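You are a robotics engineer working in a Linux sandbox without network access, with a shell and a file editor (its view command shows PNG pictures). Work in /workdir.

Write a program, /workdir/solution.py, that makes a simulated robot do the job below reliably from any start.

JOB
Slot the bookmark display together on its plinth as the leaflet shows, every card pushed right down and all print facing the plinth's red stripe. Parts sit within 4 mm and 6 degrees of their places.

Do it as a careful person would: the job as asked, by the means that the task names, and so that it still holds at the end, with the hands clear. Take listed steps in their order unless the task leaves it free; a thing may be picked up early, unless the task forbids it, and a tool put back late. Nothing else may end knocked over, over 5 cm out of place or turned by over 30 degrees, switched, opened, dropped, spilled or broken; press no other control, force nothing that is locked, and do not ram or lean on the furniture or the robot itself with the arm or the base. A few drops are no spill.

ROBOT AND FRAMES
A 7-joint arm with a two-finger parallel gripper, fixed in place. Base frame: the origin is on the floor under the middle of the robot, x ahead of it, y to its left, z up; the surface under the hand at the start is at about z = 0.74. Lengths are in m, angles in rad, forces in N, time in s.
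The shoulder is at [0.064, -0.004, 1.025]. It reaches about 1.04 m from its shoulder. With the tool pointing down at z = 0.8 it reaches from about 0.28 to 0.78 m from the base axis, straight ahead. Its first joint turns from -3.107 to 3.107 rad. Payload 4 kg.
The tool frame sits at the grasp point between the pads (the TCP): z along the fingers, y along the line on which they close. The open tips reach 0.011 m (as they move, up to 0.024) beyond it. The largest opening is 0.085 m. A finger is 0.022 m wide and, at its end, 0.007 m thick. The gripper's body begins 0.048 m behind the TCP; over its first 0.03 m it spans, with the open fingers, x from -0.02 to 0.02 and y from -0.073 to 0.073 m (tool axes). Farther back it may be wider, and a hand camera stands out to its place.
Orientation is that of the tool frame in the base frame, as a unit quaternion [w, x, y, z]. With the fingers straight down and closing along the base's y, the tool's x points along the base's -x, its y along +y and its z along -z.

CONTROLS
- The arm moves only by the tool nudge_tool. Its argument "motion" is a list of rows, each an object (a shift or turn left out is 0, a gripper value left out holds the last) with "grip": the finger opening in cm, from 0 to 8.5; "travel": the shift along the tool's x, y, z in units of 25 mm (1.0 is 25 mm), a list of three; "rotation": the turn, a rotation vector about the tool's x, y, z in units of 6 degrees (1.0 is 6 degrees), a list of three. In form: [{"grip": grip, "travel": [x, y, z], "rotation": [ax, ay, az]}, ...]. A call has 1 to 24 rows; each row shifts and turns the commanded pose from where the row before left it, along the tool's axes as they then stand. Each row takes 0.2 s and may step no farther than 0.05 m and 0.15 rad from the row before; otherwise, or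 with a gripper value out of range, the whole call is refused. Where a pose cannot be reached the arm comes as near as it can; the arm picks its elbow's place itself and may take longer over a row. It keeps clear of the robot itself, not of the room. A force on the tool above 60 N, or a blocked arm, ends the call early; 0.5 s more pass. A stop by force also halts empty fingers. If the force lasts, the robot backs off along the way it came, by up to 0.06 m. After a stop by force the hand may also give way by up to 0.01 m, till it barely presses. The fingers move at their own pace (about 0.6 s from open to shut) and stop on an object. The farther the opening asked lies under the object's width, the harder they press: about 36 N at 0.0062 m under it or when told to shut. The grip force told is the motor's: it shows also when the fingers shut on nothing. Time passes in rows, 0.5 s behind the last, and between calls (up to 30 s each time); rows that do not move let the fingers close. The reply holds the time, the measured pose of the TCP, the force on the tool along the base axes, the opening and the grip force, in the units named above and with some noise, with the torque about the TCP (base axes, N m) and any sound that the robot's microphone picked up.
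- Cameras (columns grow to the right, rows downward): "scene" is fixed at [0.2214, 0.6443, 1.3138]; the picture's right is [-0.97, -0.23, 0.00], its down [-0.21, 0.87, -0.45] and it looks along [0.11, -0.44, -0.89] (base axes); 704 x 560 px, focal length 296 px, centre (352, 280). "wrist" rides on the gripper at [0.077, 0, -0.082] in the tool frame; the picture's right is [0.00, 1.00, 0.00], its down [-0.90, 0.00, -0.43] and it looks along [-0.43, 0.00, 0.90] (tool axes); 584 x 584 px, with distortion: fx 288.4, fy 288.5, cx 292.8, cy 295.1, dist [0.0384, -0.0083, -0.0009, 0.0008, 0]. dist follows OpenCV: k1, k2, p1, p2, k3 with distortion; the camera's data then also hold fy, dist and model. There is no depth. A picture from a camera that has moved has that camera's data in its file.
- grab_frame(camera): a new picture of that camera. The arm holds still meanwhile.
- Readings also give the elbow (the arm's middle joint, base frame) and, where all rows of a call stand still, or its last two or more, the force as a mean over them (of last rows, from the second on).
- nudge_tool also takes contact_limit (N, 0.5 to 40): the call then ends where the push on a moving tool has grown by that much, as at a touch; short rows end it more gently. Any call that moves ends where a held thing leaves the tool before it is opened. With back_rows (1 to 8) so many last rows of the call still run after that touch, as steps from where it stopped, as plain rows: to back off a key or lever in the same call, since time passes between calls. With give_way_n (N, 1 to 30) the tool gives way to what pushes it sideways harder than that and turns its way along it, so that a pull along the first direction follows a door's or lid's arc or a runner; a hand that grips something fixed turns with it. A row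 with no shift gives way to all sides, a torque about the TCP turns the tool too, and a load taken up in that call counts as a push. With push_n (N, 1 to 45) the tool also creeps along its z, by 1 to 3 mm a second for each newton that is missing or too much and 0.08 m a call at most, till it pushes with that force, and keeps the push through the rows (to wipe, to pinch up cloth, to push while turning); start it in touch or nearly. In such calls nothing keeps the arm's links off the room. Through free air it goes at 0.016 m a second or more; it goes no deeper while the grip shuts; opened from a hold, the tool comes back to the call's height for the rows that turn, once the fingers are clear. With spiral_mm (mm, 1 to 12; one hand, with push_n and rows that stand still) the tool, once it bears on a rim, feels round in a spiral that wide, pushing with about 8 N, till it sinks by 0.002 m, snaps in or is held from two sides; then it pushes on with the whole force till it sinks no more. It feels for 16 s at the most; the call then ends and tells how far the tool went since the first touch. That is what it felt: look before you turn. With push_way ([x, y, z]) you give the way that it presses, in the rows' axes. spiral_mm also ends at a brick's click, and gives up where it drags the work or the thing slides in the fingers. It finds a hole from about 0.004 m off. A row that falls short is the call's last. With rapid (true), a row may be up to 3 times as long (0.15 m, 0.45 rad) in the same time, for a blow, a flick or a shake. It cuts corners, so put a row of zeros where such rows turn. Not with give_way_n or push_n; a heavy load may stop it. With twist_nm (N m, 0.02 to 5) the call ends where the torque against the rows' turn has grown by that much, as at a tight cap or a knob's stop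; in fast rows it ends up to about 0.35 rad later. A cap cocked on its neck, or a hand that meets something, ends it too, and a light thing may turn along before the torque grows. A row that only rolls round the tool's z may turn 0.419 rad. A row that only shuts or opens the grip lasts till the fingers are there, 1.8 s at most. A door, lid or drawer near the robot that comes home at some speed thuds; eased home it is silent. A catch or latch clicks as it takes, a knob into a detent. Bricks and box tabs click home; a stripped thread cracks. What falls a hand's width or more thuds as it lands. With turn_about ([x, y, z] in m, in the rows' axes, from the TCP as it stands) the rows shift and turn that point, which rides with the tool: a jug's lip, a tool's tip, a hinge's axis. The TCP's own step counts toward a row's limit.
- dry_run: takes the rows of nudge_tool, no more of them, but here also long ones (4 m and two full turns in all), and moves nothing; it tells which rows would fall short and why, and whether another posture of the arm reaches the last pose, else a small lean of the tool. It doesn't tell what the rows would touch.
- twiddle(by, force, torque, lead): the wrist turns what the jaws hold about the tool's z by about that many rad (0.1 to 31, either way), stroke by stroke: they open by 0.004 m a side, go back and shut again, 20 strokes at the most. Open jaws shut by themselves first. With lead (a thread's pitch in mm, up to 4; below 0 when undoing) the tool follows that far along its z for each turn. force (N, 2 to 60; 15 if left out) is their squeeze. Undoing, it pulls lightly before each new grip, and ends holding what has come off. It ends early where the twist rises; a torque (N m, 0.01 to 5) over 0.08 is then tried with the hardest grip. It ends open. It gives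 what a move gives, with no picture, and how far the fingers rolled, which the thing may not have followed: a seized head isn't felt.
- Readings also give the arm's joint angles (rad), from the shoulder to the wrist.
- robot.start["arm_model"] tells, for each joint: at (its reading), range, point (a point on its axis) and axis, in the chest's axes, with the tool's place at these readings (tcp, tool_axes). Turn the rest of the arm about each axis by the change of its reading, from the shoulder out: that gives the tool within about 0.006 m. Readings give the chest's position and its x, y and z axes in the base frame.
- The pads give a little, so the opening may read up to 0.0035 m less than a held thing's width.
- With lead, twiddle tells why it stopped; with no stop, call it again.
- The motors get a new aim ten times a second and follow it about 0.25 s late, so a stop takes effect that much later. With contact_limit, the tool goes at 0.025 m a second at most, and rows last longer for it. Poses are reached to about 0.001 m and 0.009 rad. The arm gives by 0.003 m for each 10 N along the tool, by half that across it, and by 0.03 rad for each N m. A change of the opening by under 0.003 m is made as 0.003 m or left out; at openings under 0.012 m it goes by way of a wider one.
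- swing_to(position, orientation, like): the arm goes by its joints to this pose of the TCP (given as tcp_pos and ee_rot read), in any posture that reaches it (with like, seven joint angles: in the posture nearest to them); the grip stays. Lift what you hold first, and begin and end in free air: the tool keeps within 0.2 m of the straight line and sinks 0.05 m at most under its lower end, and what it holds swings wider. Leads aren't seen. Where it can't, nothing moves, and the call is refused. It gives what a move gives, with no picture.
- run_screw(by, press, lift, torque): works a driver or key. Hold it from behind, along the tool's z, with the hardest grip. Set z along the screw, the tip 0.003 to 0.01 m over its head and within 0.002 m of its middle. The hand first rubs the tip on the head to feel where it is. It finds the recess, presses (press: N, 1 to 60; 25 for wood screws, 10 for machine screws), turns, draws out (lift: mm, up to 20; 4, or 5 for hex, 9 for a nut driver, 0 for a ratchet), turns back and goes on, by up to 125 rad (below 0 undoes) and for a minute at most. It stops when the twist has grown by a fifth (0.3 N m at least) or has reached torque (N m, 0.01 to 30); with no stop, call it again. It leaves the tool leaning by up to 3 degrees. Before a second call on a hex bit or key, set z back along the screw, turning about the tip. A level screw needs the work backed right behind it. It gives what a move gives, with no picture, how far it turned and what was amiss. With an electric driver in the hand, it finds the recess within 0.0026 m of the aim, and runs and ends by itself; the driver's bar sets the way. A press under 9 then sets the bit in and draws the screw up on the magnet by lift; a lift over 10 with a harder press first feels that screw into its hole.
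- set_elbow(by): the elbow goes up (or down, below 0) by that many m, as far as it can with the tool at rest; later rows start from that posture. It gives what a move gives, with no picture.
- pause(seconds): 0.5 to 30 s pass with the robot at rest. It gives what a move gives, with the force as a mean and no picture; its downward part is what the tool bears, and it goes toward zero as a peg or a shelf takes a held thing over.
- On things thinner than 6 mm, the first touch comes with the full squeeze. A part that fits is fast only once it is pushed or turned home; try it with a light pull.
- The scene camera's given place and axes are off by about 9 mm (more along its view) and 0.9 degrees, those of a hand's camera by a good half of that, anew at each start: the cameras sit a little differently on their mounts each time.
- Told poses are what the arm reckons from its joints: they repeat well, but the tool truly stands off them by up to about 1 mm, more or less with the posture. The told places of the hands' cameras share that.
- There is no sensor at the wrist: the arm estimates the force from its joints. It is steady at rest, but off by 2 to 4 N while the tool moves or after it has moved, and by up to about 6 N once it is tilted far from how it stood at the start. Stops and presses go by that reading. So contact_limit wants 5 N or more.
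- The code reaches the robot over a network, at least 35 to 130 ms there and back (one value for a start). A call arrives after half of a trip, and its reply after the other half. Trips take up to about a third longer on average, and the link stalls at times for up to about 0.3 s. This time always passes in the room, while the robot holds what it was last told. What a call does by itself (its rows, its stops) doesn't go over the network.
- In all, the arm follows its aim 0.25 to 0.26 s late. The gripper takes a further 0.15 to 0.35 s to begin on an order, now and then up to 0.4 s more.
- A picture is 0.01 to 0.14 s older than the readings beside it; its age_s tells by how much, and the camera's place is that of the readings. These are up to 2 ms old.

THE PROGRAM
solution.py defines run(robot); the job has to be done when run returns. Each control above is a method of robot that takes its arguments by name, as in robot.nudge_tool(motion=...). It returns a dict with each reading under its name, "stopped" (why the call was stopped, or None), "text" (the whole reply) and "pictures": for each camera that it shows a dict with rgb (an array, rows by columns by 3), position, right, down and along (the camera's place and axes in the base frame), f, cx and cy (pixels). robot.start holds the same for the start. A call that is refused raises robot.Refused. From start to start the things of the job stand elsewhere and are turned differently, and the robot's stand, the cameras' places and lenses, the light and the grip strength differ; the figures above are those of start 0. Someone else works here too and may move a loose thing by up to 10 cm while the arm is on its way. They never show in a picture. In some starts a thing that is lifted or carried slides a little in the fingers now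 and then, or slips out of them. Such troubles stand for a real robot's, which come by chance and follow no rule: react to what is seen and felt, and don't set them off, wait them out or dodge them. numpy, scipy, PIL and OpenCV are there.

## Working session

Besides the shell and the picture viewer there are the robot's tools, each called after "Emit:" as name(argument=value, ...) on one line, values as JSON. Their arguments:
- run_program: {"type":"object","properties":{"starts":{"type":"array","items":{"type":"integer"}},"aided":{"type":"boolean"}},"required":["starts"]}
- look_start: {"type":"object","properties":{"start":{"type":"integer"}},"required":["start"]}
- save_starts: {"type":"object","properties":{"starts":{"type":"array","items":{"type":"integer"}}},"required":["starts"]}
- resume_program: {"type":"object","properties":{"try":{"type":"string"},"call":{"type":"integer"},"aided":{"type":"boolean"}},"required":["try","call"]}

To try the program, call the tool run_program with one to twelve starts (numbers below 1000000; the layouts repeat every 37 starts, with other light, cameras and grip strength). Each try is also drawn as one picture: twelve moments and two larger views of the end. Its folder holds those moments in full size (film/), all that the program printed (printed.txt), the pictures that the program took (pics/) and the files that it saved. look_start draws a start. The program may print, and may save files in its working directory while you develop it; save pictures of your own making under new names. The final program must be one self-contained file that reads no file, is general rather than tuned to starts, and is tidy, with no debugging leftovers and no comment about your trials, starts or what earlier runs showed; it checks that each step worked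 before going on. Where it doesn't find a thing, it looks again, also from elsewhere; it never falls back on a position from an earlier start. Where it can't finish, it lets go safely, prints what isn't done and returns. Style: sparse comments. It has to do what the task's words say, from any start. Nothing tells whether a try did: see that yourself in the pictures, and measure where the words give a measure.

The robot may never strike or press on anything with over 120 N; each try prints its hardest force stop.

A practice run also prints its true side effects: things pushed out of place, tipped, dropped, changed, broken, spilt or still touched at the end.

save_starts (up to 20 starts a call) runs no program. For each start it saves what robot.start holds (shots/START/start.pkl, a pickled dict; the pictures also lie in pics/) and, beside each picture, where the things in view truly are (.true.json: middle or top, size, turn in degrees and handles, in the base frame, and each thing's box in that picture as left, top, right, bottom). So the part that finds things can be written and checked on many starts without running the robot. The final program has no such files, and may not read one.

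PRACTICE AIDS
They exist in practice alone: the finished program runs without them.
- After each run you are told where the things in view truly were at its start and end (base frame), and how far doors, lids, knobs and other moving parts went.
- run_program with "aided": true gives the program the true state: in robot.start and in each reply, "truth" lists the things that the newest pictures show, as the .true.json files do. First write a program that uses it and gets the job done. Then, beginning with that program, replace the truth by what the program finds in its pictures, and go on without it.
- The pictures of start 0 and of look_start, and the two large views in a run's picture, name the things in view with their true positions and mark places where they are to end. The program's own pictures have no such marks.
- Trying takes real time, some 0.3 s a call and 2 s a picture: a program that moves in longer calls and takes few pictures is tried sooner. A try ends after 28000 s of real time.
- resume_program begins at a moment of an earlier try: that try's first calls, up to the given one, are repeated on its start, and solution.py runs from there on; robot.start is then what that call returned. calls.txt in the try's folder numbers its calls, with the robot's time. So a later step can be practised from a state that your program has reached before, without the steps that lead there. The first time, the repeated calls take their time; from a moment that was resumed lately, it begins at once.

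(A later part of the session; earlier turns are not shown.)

```bash
cd /workdir && cat src/c_arm.py src/d_find.py src/d_hunt.py
```

```text
POLE_AZIMUTH = 1.35


def reading_pose(reading):
    w, x, y, z = reading["ee_rot"]
    return pose(reading["tcp_pos"], Rotation.from_quat([x, y, z, w]).as_rotvec())


def pointing_down(at, heading, pitch=0.0):
    """The tool with its x along the heading; a pitch swings the fingers toward that heading."""
    return flat_pose(*at, heading) @ pose(turn=(np.pi, 0, 0)) @ pose(turn=(0, pitch, 0))


def fingertip(opening):
    """How far beyond the TCP the tips reach."""
    return np.sqrt(0.0571 ** 2 - (opening / 2 - 0.0054) ** 2) - 0.0325


@cache
def hand_spheres(opening):
    """The middles and radii of spheres that stand for the hand, its cameras and the wrist."""
    gap, tip = opening / MM / 2, fingertip(opening) / MM
    finger = [(x, gap + 3.25, tip - z, 3.25) for x in (-7.75, 0, 7.75) for z in (3.25, 10, 17, 25, 34)]
    finger += [(x, gap + 8, tip - z, 4.5) for x in (-3.5, 3.5) for z in (10.5, 19, 28, 36)]
    outer = [(gap + 8, tip - 41), (gap + 26, tip - 51), (56 + gap / 6, -64 - gap / 2)]
    finger += [(x, y, z, 8) for x in (-6, 6) for a, b in zip(outer, outer[1:]) for y, z in np.linspace(a, b, 4)[1:]]
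    finger += [(x, y, z, 8) for x in (-13, 13) for y, z in np.linspace((gap + 7, tip - 45), (13, -55), 4)]
    finger += [(0, 45, -80, 20), (60, 25, -165, 32)]
    body = [(80, 0, -100, 32), (0, 0, -90, 42)] + [(0, 0, z, 55) for z in range(-135, -330, -45)]
    spheres = np.vstack([finger, np.multiply(finger, (1, -1, 1, 1)), body]) * MM
    return spheres[:, :3], spheres[:, 3]


def zyz(matrix, branch):
    """Euler angles about z, y and z, with the angle numbered `branch` kept within a quarter turn."""
    angles = np.array([np.arctan2(matrix[1, 2], matrix[0, 2]), np.arccos(np.clip(matrix[2, 2], -1, 1)),
                       np.arctan2(matrix[2, 1], -matrix[2, 0])])
    return wrap(angles * (1, -1, 1) + (np.pi, 0, np.pi)) if abs(angles[branch]) > np.pi / 2 else angles


class Arm:
    """Moves the tool to poses in the base frame, keeping count of the pose that the robot aims at."""

    def __init__(self, robot):
        self.robot = robot
        self.reading = robot.start
        self.aim = self.tool
        self.mount = np.eye(4)
        self.tool_seats = []
        model = robot.start["arm_model"]
        points = np.array(model["point"])
        self.shoulder = np.array(robot.start["chest position"]) + (points[0][0], points[0][1], points[1][2])
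        self.upper, self.fore, self.hand = (np.linalg.norm(a - b) for a, b in (
            (points[3], points[1]), (points[5], points[3]), (model["tcp"], points[5])))
        self.limits = np.array(model["range"])

    @property
    def tool(self):
        return reading_pose(self.reading)

    @property
    def force(self):
        return np.array(self.reading["wrist_force"])

    def azimuth(self, point):
        return np.arctan2(point[1] - self.shoulder[1], point[0] - self.shoulder[0])

    def slack(self, T):
        """How much farther the arm could stretch at this pose."""
        return self.upper + self.fore - np.linalg.norm(apply(T, (0, 0, -self.hand)) - self.shoulder)

    def joints(self, T, swivel=0.0):
        """Joint angles for a pose, with the elbow swung aside from straight up by the swivel."""
        reach = apply(T, (0, 0, -self.hand)) - self.shoulder
        span = np.clip(np.linalg.norm(reach), 0.15, self.upper + self.fore - 1e-4)
        side = Rotation.from_rotvec(swivel * unit(reach)).apply(unit(np.cross((0, 0, 1), reach)))
        lift = np.arccos((self.upper ** 2 + span ** 2 - self.fore ** 2) / (2 * self.upper * span))
        bend = np.arccos((span ** 2 - self.upper ** 2 - self.fore ** 2) / (2 * self.upper * self.fore))
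        upper = Rotation.from_rotvec(-lift * side).apply(unit(reach))
        frame = np.column_stack([np.cross(side, upper), side, upper])
        q1, q2, q3 = zyz(frame, 2)
        q5, q6, q7 = zyz((frame @ pose(turn=(0, bend, 0))[:3, :3]).T @ T[:3, :3], 0)
        return np.array([q1, q2, -q3, bend, -q5, q6, wrap(np.pi - q7)])

    def rows(self, start, end, step):
        turn = turn_of(inv(start) @ end)
        shift = end[:3, 3] - start[:3, 3]
        count = max(1, int(np.ceil(max(np.linalg.norm(shift) / step, np.linalg.norm(turn) / min(0.14, 8 * step)))))
        stops = [shifted(start, shift * i / count) @ pose(turn=turn * i / count) for i in range(count + 1)]
        return [({"travel": ((inv(a) @ b)[:3, 3] / 0.025).tolist(), "rotation": (turn / count / (6 * DEG)).tolist()}, b)
                for a, b in zip(stops, stops[1:])]

    def move(self, *targets, step=0.035, **options):
        """Straight lines through the targets. False if a touch, a lost grip or the arm's reach ended the move."""
        plan = [row for a, b in zip((self.aim,) + targets, targets) for row in self.rows(a, b, step)]
        for first in range(0, len(plan), 24):
            rows, stops = zip(*plan[first:first + 24])
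            self.reading = self.robot.nudge_tool(motion=list(rows), **options)
            path, self.aim = (self.aim,) + stops, stops[-1]
            if self.reading["stopped"] or "out of reach" in self.reading["text"]:
                self.aim = self.nearest_on(path) if "row's line" in self.reading["text"] else self.tool
                return False
        return True

    def nearest_on(self, path):
        at = self.tool[:3, 3]
        near = []
        for a, b in zip(path, path[1:]):
            way = b[:3, 3] - a[:3, 3]
            share = np.clip((at - a[:3, 3]) @ way / max(way @ way, 1e-12), -1, 1)
            near.append(shifted(a, share * way) @ pose(turn=max(share, 0) * turn_of(inv(a) @ b)))
        return min(near, key=lambda T: np.linalg.norm(T[:3, 3] - at))

    def posture(self, T):
        """The joint angles for a pose that best keep the joints off their stops and the elbow off the stand's pole."""
        def cost(option):
            swivel, q = option
            excess = np.maximum(np.r_[np.abs(q[3:]) - self.limits[3:, 1] + (0.15, 0.5, 0.2, 0.6), q[0] - POLE_AZIMUTH], 0)
            return swivel ** 2 + 6 * excess @ excess + 0.04 * abs(q[6] - self.reading["joint angles"][6])

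        return min(((swivel, self.joints(T, swivel)) for swivel in np.arange(-12, 13) * 0.1), key=cost)[1]

    def can_reach(self, T):
        return self.slack(T) > 0.012 and (np.abs(self.posture(T)) < self.limits[:, 1] - 0.15).all()

    def swing(self, T):
        """Goes by the joints, which also makes the robot's aim exact again. For free air only."""
        x, y, z, w = Rotation.from_matrix(T[:3, :3]).as_quat()
        like = np.clip(self.posture(T), *self.limits.T)
        try:
            self.reading = self.robot.swing_to(position=T[:3, 3].tolist(), orientation=[w, x, y, z], like=like.tolist())
        except self.robot.Refused:
            return False
        self.aim = self.tool if self.reading["stopped"] else T
        return not self.reading["stopped"]

    def raised(self, T, height):
        return self.within_reach(shifted(T, (0, 0, max(height - T[2, 3], 0))))

    def go(self, T, height):
        """Takes the empty hand up to a height, across and down to the pose."""
        if self.aim[2, 3] < height - 0.005:
            self.move(self.raised(self.aim, height))
        if not self.swing(self.raised(T, height)):
            return self.travel(T, height)
        return T[2, 3] >= height or self.move(self.within_reach(T))

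    def within_reach(self, T, pivot=(0, 0, 0)):
        """The pose, with the wrist leaning toward the robot about the pivot as far as it takes to get there."""
        azimuth = self.azimuth(T[:3, 3])
        axis = T[:3, :3].T @ (np.sin(azimuth), -np.cos(azimuth), 0)
        for angle in np.arange(0, 40, 0.5) * DEG:
            lean = T @ pose(pivot, axis * angle) @ inv(pose(pivot))
            if self.slack(lean) >= 7 * MM:
                break
        return lean

    def polar(self, T, roll=0.0):
        """Azimuth, radius, height, heading against the azimuth (the one nearest to the wrist's roll) and tilt."""
        azimuth = self.azimuth(T[:3, 3])
        heading = roll + wrap(yaw_of(T) - azimuth - roll)
        tilt = turn_of(inv(pointing_down(T[:3, 3], yaw_of(T))) @ T)
        return np.r_[azimuth, np.linalg.norm((T[:3, 3] - self.shoulder)[:2]), T[2, 3], heading, tilt]

    def from_polar(self, azimuth, radius, z, heading, *tilt):
        x, y = self.shoulder[:2] + radius * np.array([np.cos(azimuth), np.sin(azimuth)])
        return self.within_reach(pointing_down((x, y, z), azimuth + heading) @ pose(turn=tilt))

    def travel(self, T, height=0.0):
        """Up to a height, round the base and down to the pose; the wrist never rolls through its stop."""
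        here = self.polar(self.aim, self.reading["joint angles"][6])
        there = self.polar(T, self.posture(T)[6])
        up, over = (np.r_[stop[:2], max(stop[2], height), stop[3:]] for stop in (here, there))
        path = []
        for a, b in ((here, up), (up, over), (over, there)):
            count = int(np.ceil(np.max(np.abs(b - a) / (0.05, 0.03, 0.04, 0.09, 0.07, 0.07, 0.07)) - 0.01))
            path += [self.from_polar(*(a + (b - a) * (i + 1) / count)) for i in range(count)]
        return self.move(*path, step=0.048) if path else True

    def feel_down(self, force, spiral_mm):
        way = self.aim[:3, :3].T @ (0, 0, -1)
        self.reading = self.robot.nudge_tool(motion=[{}] * 3, push_n=force, push_way=way.tolist(), spiral_mm=spiral_mm)
        self.aim = self.tool

    def grip(self, opening):
        self.reading = self.robot.nudge_tool(motion=[{"grip": opening * 100}])

    def look(self):
        picture = self.robot.grab_frame(camera="wrist")["pictures"]["wrist"]
        if len(self.tool_seats) < 12:
            seat = inv(View(picture).told) @ self.tool
            self.tool_seats.append(np.r_[seat[:3, 3], turn_of(seat)])
        seat = np.mean(self.tool_seats, 0)
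        view = View(picture, pose(seat[:3], seat[3:]), self.reading["opening"])
        view.mount = self.mount
        return view


# Logs of red over green and of blue over green, against the table's, and how far they may stray.
HUES = dict(side=(-0.81, 0.18, 0.2), yellow=(0.13, -0.89, 0.2), orange=(0.49, -0.55, 0.17), red=(0.85, 0.08, 0.2),
            header=(-0.44, 0.52, 0.2), divider=(-0.09, 0.17, 0.07), plinth=(-0.09, 0.17, 0.07), stripe=(0.45, 0.14, 0.2),
            leaflet=(-0.09, 0.2, 0.08), kraft=(0.03, -0.08, 0.15))
WOOD = (0.12, -0.23)


def likeness(view, hue):
    """How like the hue each pixel is, from 0 to 1."""
    logs = np.log(cv2.GaussianBlur(view.rgb, (0, 0), 0.8) + 8)
    chroma = logs[..., ::2] - logs[..., 1:2]
    wood = (np.abs(chroma - WOOD) < (0.12, 0.1)).all(2) & (logs[..., 1] > np.log(70))
    table, level = (np.median(chroma[wood], 0), np.median(logs[..., 1][wood])) if wood.any() else (WOOD, 5.0)
    *centre, spread = HUES[hue]
    like = np.exp(-0.5 * np.sum((chroma - table - centre) ** 2, 2) / spread ** 2)
    floor = {"divider": -0.65, "plinth": -0.1, "leaflet": -0.4}.get(hue)
    return np.float32(like if floor is None else like * np.clip((logs[..., 1] - level - floor) / 0.2, 0, 1))


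def marks_of(kind, T):
    """Points that show a part's colour and points just outside of it, as (hue, point, weight)."""
    if kind == "plinth":
        grid = np.array([(x, y, 0) for x in (-94, -76, -40, 0, 40, 76, 94) for y in (-81, -57, -20, 20, 63, 81)]) * MM
        outside = (np.abs(grid[:, :2]) > (0.085, 0.072)).any(1)
        groups = [(kind, grid[~outside], 1), (kind, grid[outside], -1),
                  ("stripe", [(x * MM, -66.8 * MM, 0) for x in range(-70, 71, 20)], 1)]
    elif kind == "leaflet":
        grid = np.array([(x, 0, z) for x in (-225, *range(-195, 196, 65), 225) for z in (-15, 15, 60, 120)]) * MM
        inside = SLABS[kind].distance(grid) < 0
        groups = [(kind, grid[inside], 1), (kind, grid[~inside], -1)]
    else:
        heights = np.arange(0.78, 0.98, 0.012) - T[2, 3]
        grid = np.array([(x, 0, z) for x in np.arange(-7, 8) * 0.012 for z in heights])
        depth = SLABS[kind].depth_at(grid[:, ::2])
        outside = np.array([cv2.pointPolygonTest(cv2.convexHull(np.float32(OUTLINES[kind])), (x / MM, z / MM), True)
                            for x, _, z in grid])
        groups = [(kind, grid[(depth > 4 * MM) & (outside < 22)], 1), (kind, grid[(outside < -3) & (outside > -15)], -1)]
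    trust = 0.25 if kind == "divider" else 1
    return [(hue, point, trust * sign / len(points)) for hue, points, sign in groups for point in apply(T, points)]


def search(views, parts, height, centre, radius, count=4):
    """The likeliest poses, by colour, of a body that stands upright within the radius of the centre."""
    cell, pad = 5 * MM, 50
    half = int(radius / cell)
    axis = np.arange(-half - pad, half + pad + 1) * cell
    floor = np.stack(np.meshgrid(axis + centre[0], axis + centre[1], 0, indexing="ij"), -1)[:, :, 0]
    marks = [mark for kind, T in put(pose((0, 0, height)), parts) if kind in HUES for mark in marks_of(kind, T)]
    likes = {hue: [likeness(view, hue) for view in views] for hue in {mark[0] for mark in marks}}
    layers = {}
    for level in {round(point[2] / MM) for _, point, _ in marks}:
        points = floor + (0, 0, level * MM)
        uvs = [view.project(points) for view in views]
        seen = [view.in_frame(uv) & ~view.behind_hand(points) for view, uv in zip(views, uvs)]
        for hue in likes:
            total = sum(sample(like, uv) * shown for like, uv, shown in zip(likes[hue], uvs, seen))
            layers[hue, level] = np.float32(total / np.maximum(sum(seen), 1))
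    yaws = np.arange(0, 360, 3) * DEG
    size = 2 * half + 1
    scores = np.zeros((len(yaws), size, size), np.float32)
    for score, yaw in zip(scores, yaws):
        turned = apply(flat_pose(0, 0, 0, yaw), [point for _, point, _ in marks])
        for (hue, point, weight), (i, j) in zip(marks, np.round(turned[:, :2] / cell).astype(int) + pad):
            score += np.float32(weight) * layers[hue, round(point[2] / MM)][i:i + size, j:j + size]
    poses = []
    for _ in range(count):
        k, i, j = np.unravel_index(scores.argmax(), scores.shape)
        poses.append(flat_pose(*floor[i + pad, j + pad, :2], height, yaws[k]))
        scores[np.abs(wrap(yaws - yaws[k])) < 10 * DEG, max(i - 3, 0):i + 4, max(j - 3, 0):j + 4] = -1
    return poses


class Hold:
    """A card between the fingers, seen edge-on. The flutes and corners of its cut edge, and the tip of
    its silhouette, show how it has slid since the first view.

    A slide is a shift along the tool's x, y and z and a turn about its y."""

    ANGLES = np.arange(-32, 18, 0.1) * DEG
    LIKELY = np.array([0.6 * MM, MM, 0.02, 1 * DEG])

    def __init__(self, view, kind, card):
        card = pose(turn=np.cross(card[:3, 1] * np.sign(card[1, 1]), (0, 1, 0))) @ card
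        self.first = self.card = card = shifted(card, (0, -card[1, 3], 0))
        self.slide, self.match = np.zeros(4), 1.0
        self.corners = apply(card, SLABS[kind].corners)
        self.eye = apply(inv(view.tool), view.camera[:3, 3]) * (1, 0, 1)
        rim = apply(card, SLABS[kind].rim(0.05 * MM)[0])
        bins = np.round(self.bearing(rim) / (0.25 * DEG))
        order = np.lexsort((np.linalg.norm(rim - self.eye, axis=1), bins))
        band = rim[order[np.unique(bins[order], return_index=True)[1]]][:-5]
        band = band[(band[:, 0] > 0.016) & (self.bearing(band) > -52 * DEG)]
        self.band = band + np.array([(0, y, 0) for y in (-MM, 0, MM)])[:, None]
        self.pattern = self.patterns(view, self.grey(view), self.slide[None])[0]

    def bearing(self, points):
        rays = points - self.eye
        return np.arctan2(rays[..., 0], rays[..., 2])

    @staticmethod
    def moved(points, slides):
        x, y, z = points.reshape(-1, 3).T.astype(np.float32)
        along, across, down, turn = slides.T[:, :, None].astype(np.float32)
        return np.stack([along + x * np.cos(turn) + z * np.sin(turn), across + y,
                         down + z * np.cos(turn) - x * np.sin(turn)], -1)

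    @staticmethod
    def grey(view):
        return np.log(cv2.GaussianBlur(view.rgb.mean(2), (0, 0), 0.8) + 15)

    def patterns(self, view, grey, slides):
        level = sample(grey, view.pixels(apply(inv(view.camera) @ view.tool, self.moved(self.band, slides))))
        level = level.reshape(-1, self.band.shape[1])
        return unit((level - cv2.GaussianBlur(level, (0, 1), 10)).reshape(len(slides), -1))

    def tips(self, view, slides):
        """How clearly the picture shows the card's silhouette ending where each slide has it end."""
        fan = self.eye + 0.15 * np.column_stack([np.sin(self.ANGLES), 0 * self.ANGLES, np.cos(self.ANGLES)])
        lines = fan + np.array([(0, y, 0) for y in (-0.008, 0, 0.008)])[:, None]
        left, middle, right = np.log(sample(view.rgb, view.project(apply(view.tool, lines))) + 15)
        odd = np.minimum(np.minimum(*(np.linalg.norm(middle - beside, axis=1) for beside in (left, right))), 0.8)
        ending = np.convolve(odd, np.repeat((-1, 0, 1), (15, 1, 15)) / 15, "same")
        return np.interp(self.bearing(self.moved(self.corners, slides)).max(1), self.ANGLES[15:-15], ending[15:-15])

    def update(self, view):
        grey = self.grey(view)

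        def merits(slides):
            return self.patterns(view, grey, slides) @ self.pattern - 0.012 * np.log1p((slides / self.LIKELY) ** 2).sum(1)

        def grid(spans, counts):
            return np.stack(np.meshgrid(*map(np.linspace, -spans, spans, counts)), -1).reshape(-1, 4)

        slides = grid(np.array([1.5 * MM, 0, 0.024, 8 * DEG]), (5, 1, 61, 21)) + (0, 0, 0.015, 0)
        slides = np.vstack([self.slide, slides[np.argsort(-merits(slides) - 0.25 * self.tips(view, slides))[:12]]])
        for size in (1, 1, 0.5, 0.5, 0.25, 0.25, 0.12):
            near = slides[:, None] + grid(size * np.array([0.5 * MM, 0.4 * MM, 0.5 * MM, 0.5 * DEG]), (3, 3, 3, 3))
            slides = near[np.arange(len(slides)), merits(near.reshape(-1, 4)).reshape(len(slides), -1).argmax(1)]
        self.slide = slides[np.argmax(merits(slides) + 0.25 * self.tips(view, slides))]
        self.match = self.patterns(view, grey, self.slide[None])[0] @ self.pattern
        self.card = pose(self.slide[:3] * (1, 0, 1), (0, self.slide[3], 0)) @ self.first


class Clues:
    """What one view shows of a card that may lie anyhow: edges and colours that the known solids don't explain."""

    def __init__(self, view, kind, solids):
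        lens = np.array([(view.focal[0], 0, view.centre[0]), (0, view.focal[1], view.centre[1]), (0, 0, 1)])
        self.eye, self.lens = view.camera[:3, 3], lens @ inv(view.camera)[:3]
        self.size = np.array(view.rgb.shape[1::-1])

        def straightened(image):
            return cv2.undistort(image, lens, np.array(view.dist, float))

        def colour(hue, gaps):
            like = cv2.morphologyEx(straightened(likeness(view, hue)), cv2.MORPH_CLOSE, np.ones((gaps, gaps)))
            return np.minimum(4 * like - 1, 0.6)

        rays = np.stack(np.meshgrid(*map(np.arange, self.size), 1), -1)[:, :, 0] @ inv(self.lens[:, :3]).T
        self.depth = np.where(view.behind_hand(self.eye + rays) | ~view.in_frame(view.project(self.eye + rays)), 0, 2.0)
        self.depth[[0, -1]] = self.depth[:, [0, -1]] = 0
        alike, white = np.zeros((2, *self.depth.shape), bool)
        for other, T in solids:
            if other in SLABS and other != "groove":
                eye, ways = apply(inv(T), self.eye), rays @ T[:3, :3]
                far = -eye[1] / (ways[..., 1] + 1e-9)
                inside = SLABS[other].depth_at(eye[::2] + far[..., None] * ways[..., ::2]) > 0
                hit = inside & (far > 0) & (far < self.depth)
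                self.depth[hit], alike[hit], white[hit] = far[hit], other == kind, other in ("block", "leaflet")

        kraft, front = colour("kraft", 5), colour(kind, 5 if kind in ("side", "divider") else 25)
        front = np.minimum(front, ~(alike | (white & (kind == "divider"))))
        logs = np.log(straightened(view.rgb) + 15)
        logs = cv2.GaussianBlur(logs, (0, 0), 0.9) - 0.7 * cv2.GaussianBlur(logs, (0, 0), 2.5)
        doubled = ((cv2.Sobel(logs, cv2.CV_32F, 1, 0) + 1j * cv2.Sobel(logs, cv2.CV_32F, 0, 1)) ** 2).mean(2)
        doubled /= np.abs(doubled) + 0.09 ** 2
        back = np.minimum(kraft, white) - gaussian_filter(np.abs(doubled), 3)
        self.faces = np.stack([front, front if kind in ("side", "divider") else back])

        fresh = np.float32(cv2.dilate(np.uint8((front > 0.3) | ((kraft > 0.3) & ((self.depth > 1) | white))), np.ones((7, 7))))
        fresh = np.maximum(fresh, 0.15) * (self.depth > 0)
        known = np.concatenate([apply(T, EDGES[other].points) for other, T in solids if other in EDGES])
        for at in known[view.sees(known, solids)] @ self.lens[:, :3].T + self.lens[:, 3]:
            cv2.circle(fresh, np.round(at[:2] / at[2]).astype(int).tolist(), 3, 0.15, -1)
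        self.edges = {blur: gaussian_filter(doubled * fresh, blur) * np.hypot(1, blur / 1.5) for blur in (1, 2, 4, 8)}

    def pixels(self, at):
        """Rows, columns and whether in view, for points in the picture's homogeneous coordinates."""
        column, row = (np.clip(at[..., i] / np.maximum(at[..., 2], 0.01) + 0.5, 0, self.size[i] - 1).astype(int) for i in (0, 1))
        return row, column, at[..., 2] < self.depth[row, column] + 4 * MM

    def merits(self, poses, rim, ways, face, blur):
        seen_as = np.float32(self.lens @ poses)
        row, column, seen = self.pixels(apply(seen_as, face))
        facing = (unit(self.eye - poses[:, :3, 3]) * poses[:, :3, 1]).sum(1)
        colour = seen * self.faces[(facing > 0).astype(int)[:, None], row, column]
        at, ways = apply(seen_as, rim), ways @ seen_as[:, :, :3].swapaxes(1, 2)
        row, column, seen = self.pixels(at)
        du, dv = (ways[..., i] * at[..., 2] - at[..., i] * ways[..., 2] for i in (0, 1))
        edge = self.edges[blur][row, column]
        along = seen * np.minimum((edge.real * (dv * dv - du * du) - edge.imag * 2 * du * dv) / (du * du + dv * dv + 1e-12), 0.8)
        return np.minimum(0.15 + 1.5 * np.abs(facing), 1) * (along.mean(1) + 0.6 * colour.mean(1))


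def hunt(views, kind, solids, centre, scatter, guesses):
    """The likeliest poses of a card that lies anyhow, about `scatter` from the centre: random ones, refined."""
    clues, slab = [Clues(view, kind, solids) for view in views], SLABS[kind]
    rim, ways, face = map(np.float32, (*slab.rim(7 * MM), slab.face(19 * MM)))
    random = np.random.default_rng(len(views))

    def lowest(poses):
        return apply(poses, slab.hull)[..., 2].min(1)

    def merits(poses, blur):
        every = max(1, blur // 2)
        total = np.concatenate([sum(clue.merits(part, rim[::every], ways[::every], face[::every], blur) for clue in clues)
                                for part in np.array_split(poses, len(poses) // 500 + 1)])
        return total / len(clues) - 30 * np.maximum(TABLE_Z - lowest(poses), 0)

    def ranked(poses, blur, count):
        sunk = np.clip(-clearance(solids, apply(poses, face)) / MM, 0, 3).mean(1)
        poses = poses[np.argsort(0.2 * sunk - merits(poses, blur))]
        corners, free, kept = apply(poses, slab.hull), np.ones(len(poses), bool), []
        while free.any() and len(kept) < count:
            kept.append(free.argmax())
            free &= np.abs(corners - corners[kept[-1]]).max((1, 2)) > 12 * MM
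        return poses[kept]

    many = 400000
    poses = (pose(turn=random.normal(0, 1, (many, 3)) * (1, 1, 0) * random.choice((0.15, 0.9), (many, 1)))
             @ pose(turn=np.outer(random.uniform(0, 2 * np.pi, many), (0, 0, 1)))
             @ pose(turn=np.outer(random.choice((-1, 1), many), (np.pi / 2, 0, 0))) @ pose(-slab.middle))
    poses[:, :2, 3] += centre[:2] + random.normal(0, scatter, (many, 2))
    poses[:, 2, 3] += TABLE_Z + random.exponential(0.02, many) - lowest(poses)
    poses = poses[np.argsort(-merits(poses, 8))[:3000]]
    for count, blur, size in ((1000, 8, 6), (500, 4, 4), (300, 4, 3), (150, 2, 2), (80, 2, 2), (60, 2, 1), (30, 1, 1), (20, 1, 0.5)):
        steps = random.normal(0, size, (40, 6)) * np.repeat((MM, DEG), 3)
        steps[:4] = np.pi * np.eye(6)[2:] * (0, 0, 0, 1, 1, 1)
        trials = ranked(poses, blur, count)[:, None] @ pose(slab.middle + steps[:, :3], steps[:, 3:]) @ pose(-slab.middle)
        poses = trials[np.arange(len(trials)), merits(trials.reshape(-1, 4, 4), blur).reshape(len(trials), -1).argmax(1)]
    return [*ranked(poses, 1, 4), *guesses]
```

```bash
cd /workdir && cat src/d_plan.py
```

```text
OPEN = 0.014
BACK_OFF = pose((0, 0, -0.06))


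class Seat:
    """A card's place in a base. It starts to slot in at `entry` over that, and counts as in within `play`."""

    def __init__(self, base, local, entry, play):
        self.base, self.local, self.entry, self.play = base, local, entry, play

    @property
    def pose(self):
        return self.base.pose @ self.local

    def gap(self, T):
        """How high the higher end of a card at this pose is over the seat."""
        ends = [(x, 0, 0) for x in (-SIDE_X * MM, SIDE_X * MM)]
        return (apply(T, ends) - apply(self.pose, ends))[:, 2].max()


def rests_of(slab):
    """The poses in which a card stands firmly on one of its edges along the x axis, and how far each is from upright."""
    weight = slab.face(5 * MM).mean(0)
    for a, b in zip(slab.hull, np.roll(slab.hull, -1, 0)):
        angle = np.arctan2(b[2] - a[2], b[0] - a[0])
        T = pose(turn=(0, angle, 0)) @ pose(-(a + b) / 2)
        if abs(apply(T, weight)[0]) < np.linalg.norm(b - a) / 2 - 8 * MM:
            yield T, abs(angle)


def line(a, b, step):
    """Poses from a to b."""
    shares = np.linspace(0, 1, int(np.linalg.norm(b[:3, 3] - a[:3, 3]) / step) + 2)[:, None]
    return pose(shares * (b[:3, 3] - a[:3, 3])) @ a @ pose(turn=shares * turn_of(inv(a) @ b))


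class Grasp:
    """`approach` is the open hand's pose in the card's frame and `held` the card's in the shut hand's.

    A pitched hand gets one finger under the edge of a lying card, which then tips up between the pads."""

    def __init__(self, approach, held, opening, cost):
        self.approach, self.held, self.opening, self.cost = approach, held, opening, cost
        self.lift = self.seat = None


class Planner:
    """Finds a way to take a loose card by its faces and stand it in a free groove, touching nothing else."""

    def __init__(self, arm, card, room, holders):
        self.arm, self.card, self.room, self.holders = arm, card, room, holders
        self.slab = SLABS[card.kind]
        self.rests = list(rests_of(self.slab))

    def margins(self, poses, opening, card=None):
        """How far the hand keeps off everything, the card at that pose included."""
        centres, radii = hand_spheres(opening)
        points = apply(poses, centres)
        solids = self.room + ([] if card is None else [(self.card.kind, card)])
        return (np.minimum(clearance(solids, points), points[..., 2] - TABLE_Z + MM) - radii).min(-1)

    def open_to_above(self, T, opening, card):
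        """Whether the open hand can come down and in along its fingers to that pose."""
        back = T @ BACK_OFF
        return (self.margins(line(T, back, 5 * MM), opening, card).min() > 0.5 * MM
                and self.margins(line(back, shifted(back, (0, 0, 0.2)), 0.01), opening, card).min() > 4 * MM
                and self.arm.can_reach(T) and self.arm.can_reach(back))

    def grasps(self):
        points, ways = Slab(self.slab.hull[:, ::2] / MM).rim(10 * MM, 3 * MM)
        edges = pose(points, np.outer(-np.arctan2(ways[:, 2], ways[:, 0]), (0, 1, 0)))
        pad = np.array(list(product(np.arange(-10, 11, 2.5), [0], np.arange(-21, 0, 2.5)))) * MM
        found = []
        for slant, pitch, depth in product(range(-45, 46, 15), (0, 12, 24, 33, 42, 52), (8, 13, 20, 30)):
            if pitch and (abs(slant) > 30 or depth > 20):
                continue
            slant, pitch, depth = slant * DEG, pitch * DEG, depth * MM
            rise = (depth + 11 * MM * abs(np.tan(slant))) * np.tan(pitch)
            opening = round(max(rise + 4 * MM / np.cos(pitch) + 3 * MM + depth / 6, OPEN - MM), 3)
            for side, flip in product((1, -1) if pitch else (1,), (0, np.pi)):
                start = edges @ pose(turn=(0, slant, 0))
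                area = (self.slab.depth_at(apply(start, pad + (0, 0, depth))[..., ::2]) > 0).mean(1)
                start, area = start[area > 0.25], area[area > 0.25]
                turned = pose(turn=(0, 0, flip))
                approach = start @ pose(turn=(side * pitch, 0, 0)) @ pose((0, side * rise / 2, depth - fingertip(opening))) @ turned
                held = inv(start @ pose((0, 0, depth - fingertip(4 * MM))) @ turned)
                margin = self.margins(self.card.pose @ approach, opening)
                cost = pitch / (15 * DEG) + 4 * (1 - area) + 3 * np.maximum(1 - margin / (4 * MM), 0) + abs(slant)
                found += [Grasp(approach[i], held[i], opening, cost[i]) for i in np.flatnonzero(margin > 0.5 * MM)]
        return found

    def lift(self, grasp):
        """The tool's way out with the card: tipping it about its far edge, then clear of what is round it."""
        T, card = self.card.pose @ grasp.approach, self.card.pose
        far = apply(inv(grasp.held), (0, 0, apply(grasp.held, self.slab.hull)[:, 2].max()))
        tipped = shifted(T, apply(card, far) - apply(T @ grasp.held, far))
        face, up = self.slab.face(6 * MM), np.array([0, 0, 1])
        for way in (up, unit(up - T[2, 1] * T[:3, 1]), -T[:3, 2]):
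            out = shifted(tipped, 0.1 * way)
            stops = (T, tipped, out, shifted(out, (0, 0, 0.15)))
            path = np.concatenate([line(a, b, 6 * MM) for a, b in zip(stops, stops[1:])])
            cards = np.concatenate([line(card, tipped @ grasp.held, 6 * MM), path[path[:, 2, 3] >= tipped[2, 3]] @ grasp.held])
            if way[2] > 0.3 and self.margins(path, 4 * MM).min() > 0 and self.arm.can_reach(out) \
                    and np.mean(clearance(self.room, apply(cards, face)) < 0) < 0.002:
                return tipped, out

    def seats(self, held):
        """The free grooves, and ways to stand the card in them, each with its cost."""
        for holder, (rest, askew), facing in product(self.holders, self.rests, (0, np.pi)):
            for across in holder.free_grooves():
                seat = Seat(holder, flat_pose(0, across, 0, facing) @ rest, 0.025, 0.01)
                lean = np.arccos(np.clip(-(seat.pose @ inv(held))[2, 2], -1, 1))
                if lean < 95 * DEG:
                    yield seat, lean ** 2 + (5 + 2 * askew if askew else 0)

    def can_stand(self, held, seat):
        T = seat.pose @ inv(held)
        over = shifted(T, (0, 0, 0.06))
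        later = seat.pose @ pointing_down(self.card.grip, 0)
        return (self.margins(line(T, shifted(T, (0, 0, 0.2)), 0.01), OPEN).min() > 4 * MM
                and (seat.local[2, 2] < 0.99 or self.margins(later, OPEN) > 0)
                and self.open_to_above(T, OPEN, seat.pose) and self.arm.can_reach(over))

    def best_seat(self, held, limit=np.inf):
        options = sorted(self.seats(held), key=lambda option: option[1])
        return next(((seat, cost) for seat, cost in options if cost < limit and self.can_stand(held, seat)), (None, np.inf))

    def best_grasp(self):
        best, least = None, np.inf
        rated = [(grasp.cost + min((cost for _, cost in self.seats(grasp.held)), default=np.inf), grasp) for grasp in self.grasps()]
        print('grasps', len(rated))
        for bound, grasp in sorted(rated, key=lambda pair: pair[0]):
            if bound > least - 0.5:
                break
            if self.open_to_above(self.card.pose @ grasp.approach, grasp.opening, self.card.pose):
                grasp.lift = self.lift(grasp)
                if grasp.lift:
                    grasp.seat, cost = self.best_seat(grasp.held, least - grasp.cost)
                    if grasp.seat:
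                        best, least = grasp, grasp.cost + cost
        return best
```

```bash
cd /workdir && cat src/e_job.py
```

```text
PLINTH = [("plinth", np.eye(4)), ("block", pose((0, 0, -0.006), (np.pi / 2, 0, 0)))]
LEAFLET = [("leaflet", pose((0, 0, 0.003), (-28 * DEG, 0, 0)))]
LOOSE_CAMERA = (0.05, 0.05, 0.01, 0.02, 0.02, 0.5)
IN_GROOVE = (0.05, 0.05, 0.5 * MM, 0.005, 1e-4, 0.5)


class Unfinished(Exception):
    pass


class Dropped(Exception):
    pass


class Base:
    """Something that stands on the table, and the cards that stand in it, each with its pose in the base's frame."""

    def __init__(self, fixed, z):
        self.fixed, self.z = fixed, z
        self.cards, self.pose = {}, None

    @property
    def parts(self):
        return self.fixed + [(card.kind, local) for card, local in self.cards.items()]

    def stand_at(self, T):
        self.pose = level(T, self.z)
        for card, local in self.cards.items():
            card.pose = self.pose @ local


class Holder(Base):
    def __init__(self, *cards):
        self.grooves = [across * MM for _, across in cards]
        super().__init__([("groove", flat_pose(0, across, 0, np.pi / 2)) for across in self.grooves], GROOVE_FLOOR)
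        for (card, _), across in zip(cards, self.grooves):
            card.move_to(self, pose((0, across, -card.corners[:, 2].min())))

    def free_grooves(self):
        return [across for across in self.grooves if all(abs(local[1, 3] - across) > 0.01 for local in self.cards.values())]


class Card:
    """`base` is what it stands in, if anything, and `grip` the point by which it is held for slotting in."""

    def __init__(self, name, plinth, x, y, z, yaw, entry, grip):
        self.name, self.kind = name, name.split()[0]
        self.seat = Seat(plinth, flat_pose(x * MM, y * MM, z * MM, yaw * DEG), entry * MM, 3.5 * MM)
        self.grip = np.insert(grip, 1, 0) * MM
        self.corners = SLABS[self.kind].corners
        self.parts = [(self.kind, np.eye(4))]
        self.printed = self.kind not in ("side", "divider")
        self.base = self.pose = None

    @property
    def middle(self):
        return apply(self.pose, SLABS[self.kind].middle)

    def move_to(self, base, local=None):
        if self.base:
            del self.base.cards[self]
        self.base = base
        if base:
            base.cards[self] = local
            self.pose = None if base.pose is None else base.pose @ local


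class Pinch:
    """A card between the fingers, whose place there is only reckoned."""

    match = 0.0

    def __init__(self, card):
        self.card = card

    def update(self, view):
        pass


def level(T, z):
    return flat_pose(T[0, 3], T[1, 3], z, yaw_of(T))


def top_of(solids):
    return max(apply(T, SLABS[kind].corners)[:, 2].max() for kind, T in solids if kind in SLABS)


def best_of(fits):
    return max(fits, key=lambda fit: fit.share * min(fit.count / 100, 1))


class Job:
    def __init__(self, robot):
        self.robot, self.arm = robot, Arm(robot)
        self.plinth = plinth = Base(PLINTH, PLINTH_TOP)
        self.leaflet = Base(LEAFLET, TABLE_Z)
        self.cards = first, second, yellow, orange, red, divider, header = (
            Card("side card 1", plinth, SIDE_X, 0, 0, 90, 11, (8, 71)),
            Card("side card 2", plinth, -SIDE_X, 0, 0, 90, 11, (8, 71)),
            Card("yellow tier", plinth, 0, ROW_Y[0], 0, 0, 60, (0, 56)),
            Card("orange tier", plinth, 0, ROW_Y[1], 0, 0, 80, (0, 78)),
            Card("red tier", plinth, 0, ROW_Y[2], 0, 0, 101, (0, 108)),
            Card("divider", plinth, 0, 0, 0, 90, 116, (9, 114)),
            Card("header", plinth, 0, ROW_Y[3], 56, 0, 56, (0, 115)))
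        self.holders = (Holder((first, -55), (second, 55), (divider, 0)),
                        Holder((yellow, -72), (orange, -24), (red, 24), (header, 72)))

    def around(self, card=None, but=None):
        """The plinth, the holders and the cards in them, less a card or a base."""
        bases = [base for base in (self.plinth, *self.holders) if base.pose is not None and base is not but]
        return [part for base in bases for part in put(base.pose, base.fixed)] + [
            (other.kind, other.pose) for base in bases for other in base.cards if other is not card]

    def room(self, card):
        return self.around(card) + (put(self.leaflet.pose, LEAFLET) if self.leaflet.pose is not None else [])

    def overview(self, azimuth):
        self.arm.go(self.arm.from_polar(min(azimuth, 100 * DEG), 0.28, 1.05, 0, 0, 35 * DEG, 0), 1.04)
        return self.arm.look()

    def crossview(self, side):
        """A view from over the plinth, to its left or right."""
        azimuth, radius = self.arm.polar(self.plinth.pose)[:2]
        self.arm.go(self.arm.from_polar(azimuth, radius - 0.05, 1.05, side * 85 * DEG, 0, 30 * DEG, 0), 1.04)
        return self.arm.look()

    def wide_views(self):
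        azimuth = self.arm.azimuth(self.plinth.pose[:3, 3])
        return [self.crossview(-1), self.overview(azimuth - 25 * DEG), self.overview(azimuth + 25 * DEG), self.crossview(1)]

    def spot_plinth(self, view):
        eye, along = view.camera[:3, 3], view.camera[:3, 2]
        centre = eye + along * (TABLE_Z - eye[2]) / along[2]
        fit = best_of(Fit([view], self.plinth.parts, guess, (0.012, 0.012, 0, 0, 0, 0.08), LOOSE_CAMERA)
                      for guess in search([view], self.plinth.parts, PLINTH_TOP, centre, 0.5))
        return fit.pose if fit.good(0.8) else None

    def scene(self):
        return View(self.robot.grab_frame(camera="scene")["pictures"]["scene"])

    def survey(self):
        """Finds the plinth, sets the hand camera right by it, and finds the holders."""
        arm = self.arm
        for turn in np.array([0, 0, -35, 35, -70, 70]) * DEG:
            seen = self.spot_plinth(self.scene())
            azimuth = arm.azimuth(seen[:3, 3]) if seen is not None else arm.azimuth(self.robot.start["tcp_pos"]) + turn
            views = [self.overview(azimuth)]
            seen = self.spot_plinth(views[0])
            if seen is None:
                continue
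            azimuth = arm.azimuth(seen[:3, 3])
            for heading, back, height in ((100, 0.04, 0.18), (0, 0.03, 0.2), (-100, 0.04, 0.18)):
                over = pointing_down((*seen[:2, 3], PLINTH_TOP + height), azimuth + heading * DEG)
                arm.go(over @ pose((-back, 0, 0)), 0.97)
                views.append(arm.look())
            for span in (0.02, 0.006):
                fits = [Fit([view], PLINTH, seen, (span, span, span, 0, 0, 0), LOOSE_CAMERA) for view in views]
                mount, seen, misfit = calibrate(views, [fit.pose for fit in fits])
                for view in views:
                    view.mount = mount
            if misfit < 0.8 and all(fit.good() for fit in fits):
                arm.mount = mount
                self.plinth.stand_at(seen)
                return self.take_stock(views[:1] + self.wide_views())
        raise Unfinished("the plinth was not found")

    def follow(self, base, views, in_front=(), share=0.5):
        """Measures anew where a base stands. False if it is not about there."""
        fit = fit_standing(views, base.parts, base.pose, 0.008, [*in_front, *self.around(but=base)])
        if fit.good(share):
            base.stand_at(fit.pose)
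        return fit.good(share)

    def take_stock(self, views):
        """Finds everything that stands on the table, near its last place or else anywhere."""
        for base in (self.plinth, *self.holders, self.leaflet):
            if base.pose is not None and self.follow(base, views, share=0.6):
                continue
            if any(kind in HUES for kind, _ in base.parts):
                fit = best_of(fit_standing(views, base.parts, guess, 0.012, self.around(but=base))
                              for guess in search(views, base.parts, base.z, self.plinth.pose[:3, 3], 0.45))
                if fit.good(0.55):
                    base.stand_at(fit.pose)

    def grasp_for(self, card):
        """The tool's pose on the card: the camera over its tall end, or else the way round that rolls the wrist less."""
        return min((pointing_down(card.grip, heading) for heading in ((0, np.pi) if card.printed else (0,))),
                   key=lambda G: max(abs(self.arm.polar(T @ G)[3]) for T in (card.pose, card.seat.pose)))

    def close_look(self, card):
        """A view of the card's face, from its printed or its more open side."""
        G = self.grasp_for(card)
        middle = card.corners.mean(0)
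        top = apply(card.pose, card.corners)[:, 2].max()
        points, solids = apply(card.pose, EDGES[card.kind].points[::4]), self.around(card)

        def stand(side):
            T = card.pose @ pointing_down((middle[0], side * 0.09, 0), yaw_of(G)) @ pose((-0.025, 0, 0))
            return pointing_down((*T[:2, 3], max(top + 0.06, 0.94)), yaw_of(T))

        def hidden(T):
            eye = apply(T, (0.077, 0, -0.082))
            return np.any([SLABS[kind].blocks(apply(inv(S), points), apply(inv(S), eye))
                           for kind, S in solids if kind in SLABS], 0).mean() - 0.3 * self.arm.slack(T)

        self.arm.go(min(map(stand, (-1,) if card.printed else (-1, 1)), key=hidden), max(top_of(solids), top) + 0.085)
        return self.arm.look()

    def locate(self, card):
        """Measures where the card stands in its groove. False if it is not there."""
        for again in (False, True):
            if again or card.pose is None:
                self.take_stock(self.wide_views())
            if card.pose is None:
                continue
            view = self.close_look(card)
            fit = Fit([view], card.parts, card.pose, (0.012, 0.012, 0, 0.03, 0, 0.1), IN_GROOVE, self.around(card))
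            if fit.good(0.5):
                card.pose = level(fit.pose, card.pose[2, 3])
                return True
        if card.pose is None:
            raise Unfinished(f"the holder of the {card.name} was not found")
        return False

    def grab(self, card):
        """Shuts the fingers on the card where it stands."""
        arm = self.arm
        leans = sorted(np.ndindex(17, 31), key=lambda lean: np.hypot(4 * (lean[0] - 8), lean[1] - 15))
        for across, along in leans:
            grasp = card.pose @ self.grasp_for(card) @ pose(turn=((across - 8) * DEG, (along - 15) * DEG, 0))
            if arm.slack(shifted(grasp, (0, 0, 0.03))) > 5 * MM:
                break
        above = arm.within_reach(shifted(grasp, 0.065 * card.pose[:3, 2]))
        arm.move(arm.raised(above, 0.94), above)
        if not fit_standing([arm.look()], card.parts, card.pose, 0, self.around(card)).good(0.25):
            return None
        if arm.move(grasp, contact_limit=8):
            arm.grip(0)
            if 0.002 < arm.reading["opening"] < 0.007:
                return Hold(arm.look(), card.kind, inv(arm.tool) @ card.pose)
            arm.grip(OPEN)
        arm.move(above)
        return None

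    def still_held(self):
        if self.arm.reading["opening"] < 0.002:
            raise Dropped

    def watch(self, hold):
        self.still_held()
        view = self.arm.look()
        hold.update(view)
        if hold.match < 0.8:
            self.arm.grip(0)
            self.still_held()
        return view

    def release(self):
        self.arm.grip(OPEN)
        self.arm.move(self.arm.tool @ BACK_OFF)

    def lift(self, hold):
        """Lifts the card from its groove. If it has slid far, sets it back for a new grip."""
        start = self.arm.aim
        self.arm.move(shifted(start, (0, 0, 0.03)), step=0.015)
        self.watch(hold)
        if hold.slide[2] < 0.014:
            return True
        self.arm.move(start, contact_limit=6)
        self.release()
        return False

    def over(self, seat, hold, height, aside=0.0):
        """The tool's pose that has the card at that height over the seat."""
        T = shifted(seat.pose, (0, 0, height)) @ pose((0, aside, 0)) @ inv(hold.card)
        return self.arm.within_reach(T, hold.card[:3, 3])

    def sight(self, card, hold, base):
        """Measures the card in the hand and the base under it. False if the base is not there."""
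        view = self.watch(hold)
        return self.follow(base, [view], [(card.kind, view.tool @ hold.card)])

    def carry(self, card, hold):
        """Takes the card over its seat on the plinth. False if the plinth can't be found."""
        seat = card.seat
        clear = top_of(self.around(card)) + 0.025 - card.corners[:, 2].min()
        for _ in range(4):
            high = self.over(seat, hold, max(clear - seat.pose[2, 3], seat.entry + 0.03), 0.02)
            if not self.arm.travel(high, high[2, 3]):
                self.still_held()
                self.arm.swing(self.arm.raised(self.arm.aim, high[2, 3]))
                continue
            if self.sight(card, hold, self.plinth):
                return True
            seen = self.spot_plinth(self.scene())
            if seen is not None:
                self.plinth.stand_at(seen)
        return False

    def press(self, hold, seat, aside):
        """Pushes the card down; where it catches, feels round for the slots."""
        for feel in (False, True, False):
            if feel:
                self.arm.feel_down(15, 2.5)
            else:
                self.arm.move(self.over(seat, hold, -0.009, aside), contact_limit=15, step=0.006)
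            self.watch(hold)
            if seat.gap(self.arm.tool @ hold.card) < seat.play:
                return True
        return False

    def insert(self, card, hold, seat):
        """Slots the card in and lets go of it. False if it won't go in."""
        for aside in np.array([0, 0, 0.8, -0.8, 1.6, -1.6]) * MM:
            self.arm.move(self.over(seat, hold, seat.entry + 0.01), contact_limit=12)
            if not self.sight(card, hold, seat.base) and seat is card.seat:
                self.carry(card, hold)
                continue
            self.arm.move(self.over(seat, hold, seat.entry + 0.005, aside))
            if self.press(hold, seat, aside):
                self.release()
                card.move_to(seat.base, seat.local)
                return True
        return False

    def seated(self, card):
        view = self.close_look(card)
        self.follow(self.plinth, [view])
        fit = Fit([view], card.parts, card.seat.pose, (0, 0, 0.012, 0, 0.06, 0),
                  (1 * MM, 0.5 * MM, 0.02, 0.01, 0.1, 0.01), self.around(card))
        return fit.good(0.5) and card.seat.gap(fit.pose) < 2.5 * MM

    def fetch(self, card):
        """Takes the card from its groove to its seat on the plinth, or else back to a groove."""
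        if not self.locate(card):
            return card.move_to(None)
        hold = self.grab(card)
        if hold is None or not self.lift(hold):
            return
        card.move_to(None)
        if not (self.carry(card, hold) and self.insert(card, hold, card.seat)):
            self.stand(card, hold, self.planner(card).best_seat(hold.card)[0])

    def planner(self, card):
        return Planner(self.arm, card, self.room(card), [holder for holder in self.holders if holder.pose is not None])

    def stand(self, card, hold, seat):
        """Stands the held card in a groove, or failing that sets it down where it is."""
        arm = self.arm
        if seat and arm.go(self.over(seat, hold, 0.06), top_of(self.around(card)) + 0.19) and self.insert(card, hold, seat):
            if seat.local[2, 2] < 0.99:
                card.move_to(None)
            return
        self.still_held()
        arm.move(shifted(arm.aim, (0, 0, TABLE_Z - arm.aim[2, 3])), contact_limit=6)
        card.pose = arm.tool @ hold.card
        self.release()

    def look_round(self, point, height):
        """Views of a point from three sides."""
        arm, views = self.arm, []
        for heading in (100, 0, -100):
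            T = pointing_down(point, arm.azimuth(point) + heading * DEG, 25 * DEG)
            T = T @ pose((-0.085, 0, 0), (0, 0, 0)) @ pose((0, 0, 0))
            T = pointing_down((*point[:2], height), arm.azimuth(point) + heading * DEG) @ pose((-0.03, 0, 0))
            arm.go(T, height)
            views.append(arm.look())
        return views

    def seek(self, card):
        """Finds a loose card, and notes it if it stands in a groove or in its seat."""
        height = max(top_of(self.around(card)) + 0.06, 0.98)
        centre = card.middle
        views = self.look_round(centre, height + 0.02)
        wide = self.wide_views()
        self.take_stock(views + wide)
        room, guesses = self.room(card), [card.pose, card.seat.pose]
        for scatter in (0.1, 0.02, 0.2, 0.02):
            fit = max((Fit(views + wide, card.parts, T, (4 * MM,) * 3 + (0.03,) * 3, (0.01,) * 3 + (0.1,) * 3, room)
                       for T in hunt(views + wide, card.kind, room, centre, scatter, guesses)),
                      key=lambda fit: (fit.share - 0.45) * np.sqrt(fit.count))
            card.pose = fit.pose
            if fit.good(0.7, 400) and np.linalg.norm((card.middle - centre)[:2]) < 0.05:
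                break
            centre, guesses = card.middle, [card.pose]
            views = self.look_round(centre, height)
        else:
            raise Unfinished(f"the {card.name} fell and was not found")
        for base, local in [(self.plinth, card.seat.local)] + [
                (holder, flat_pose((inv(holder.pose) @ card.pose)[0, 3], across, -card.corners[:, 2].min(), facing))
                for holder in self.holders for across in holder.free_grooves() for facing in (0, np.pi)]:
            if np.abs(apply(base.pose @ local, card.corners) - apply(card.pose, card.corners)).max() < 4 * MM:
                card.move_to(base, local)

    def rescue(self, card):
        """Picks up a loose card and stands it in a groove."""
        arm = self.arm
        grasp = self.planner(card).best_grasp()
        if grasp is None:
            raise Unfinished(f"the {card.name} lies where the fingers can't get round it")
        planned = card.pose
        arm.grip(grasp.opening)
        if not arm.go(planned @ grasp.approach @ BACK_OFF, top_of(self.around(card)) + 0.15):
            return
        fit = Fit([arm.look()], card.parts, planned, (0,) * 6, (0.5 * MM,) * 3 + (0.005,) * 3, self.room(card))
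        if fit.good(0.5):
            card.pose = fit.pose
        T = card.pose @ grasp.approach
        arm.move(T @ pose((0, 0, -0.03)), contact_limit=8) and arm.move(T, contact_limit=8, step=0.003)
        if np.linalg.norm(arm.tool[:3, 3] - T[:3, 3]) > 4 * MM:
            arm.move(T @ BACK_OFF)
            return
        arm.grip(0)
        tipped, out = (card.pose @ inv(planned) @ stop for stop in grasp.lift)
        arm.move(tipped, step=0.006)
        arm.grip(0)
        self.still_held()
        if arm.reading["opening"] > 0.007 or not arm.move(out, contact_limit=12):
            self.still_held()
            arm.move(tipped, T, step=0.006)
            arm.grip(grasp.opening)
            arm.move(T @ BACK_OFF)
            return
        self.stand(card, Pinch(grasp.held), grasp.seat)

    def place(self, card):
        for _ in range(12):
            try:
                if card.base is None:
                    self.seek(card)
                if card.base is None:
                    self.rescue(card)
                if card.base in self.holders:
                    self.fetch(card)
                if card.base is self.plinth:
                    if self.seated(card):
                        return
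                    card.move_to(None)
            except Dropped:
                if card.base is None:
                    card.pose = shifted(card.pose, (self.arm.tool[:3, 3] - card.middle) * (1, 1, 0))
                card.move_to(None)
                self.release()
        raise Unfinished(f"the {card.name} could not be slotted in")


def run(robot):
    job = Job(robot)
    try:
        job.arm.grip(OPEN)
        job.survey()
        for card in job.cards:
            job.place(card)
    except Unfinished as why:
        print("Not done:", why)
```

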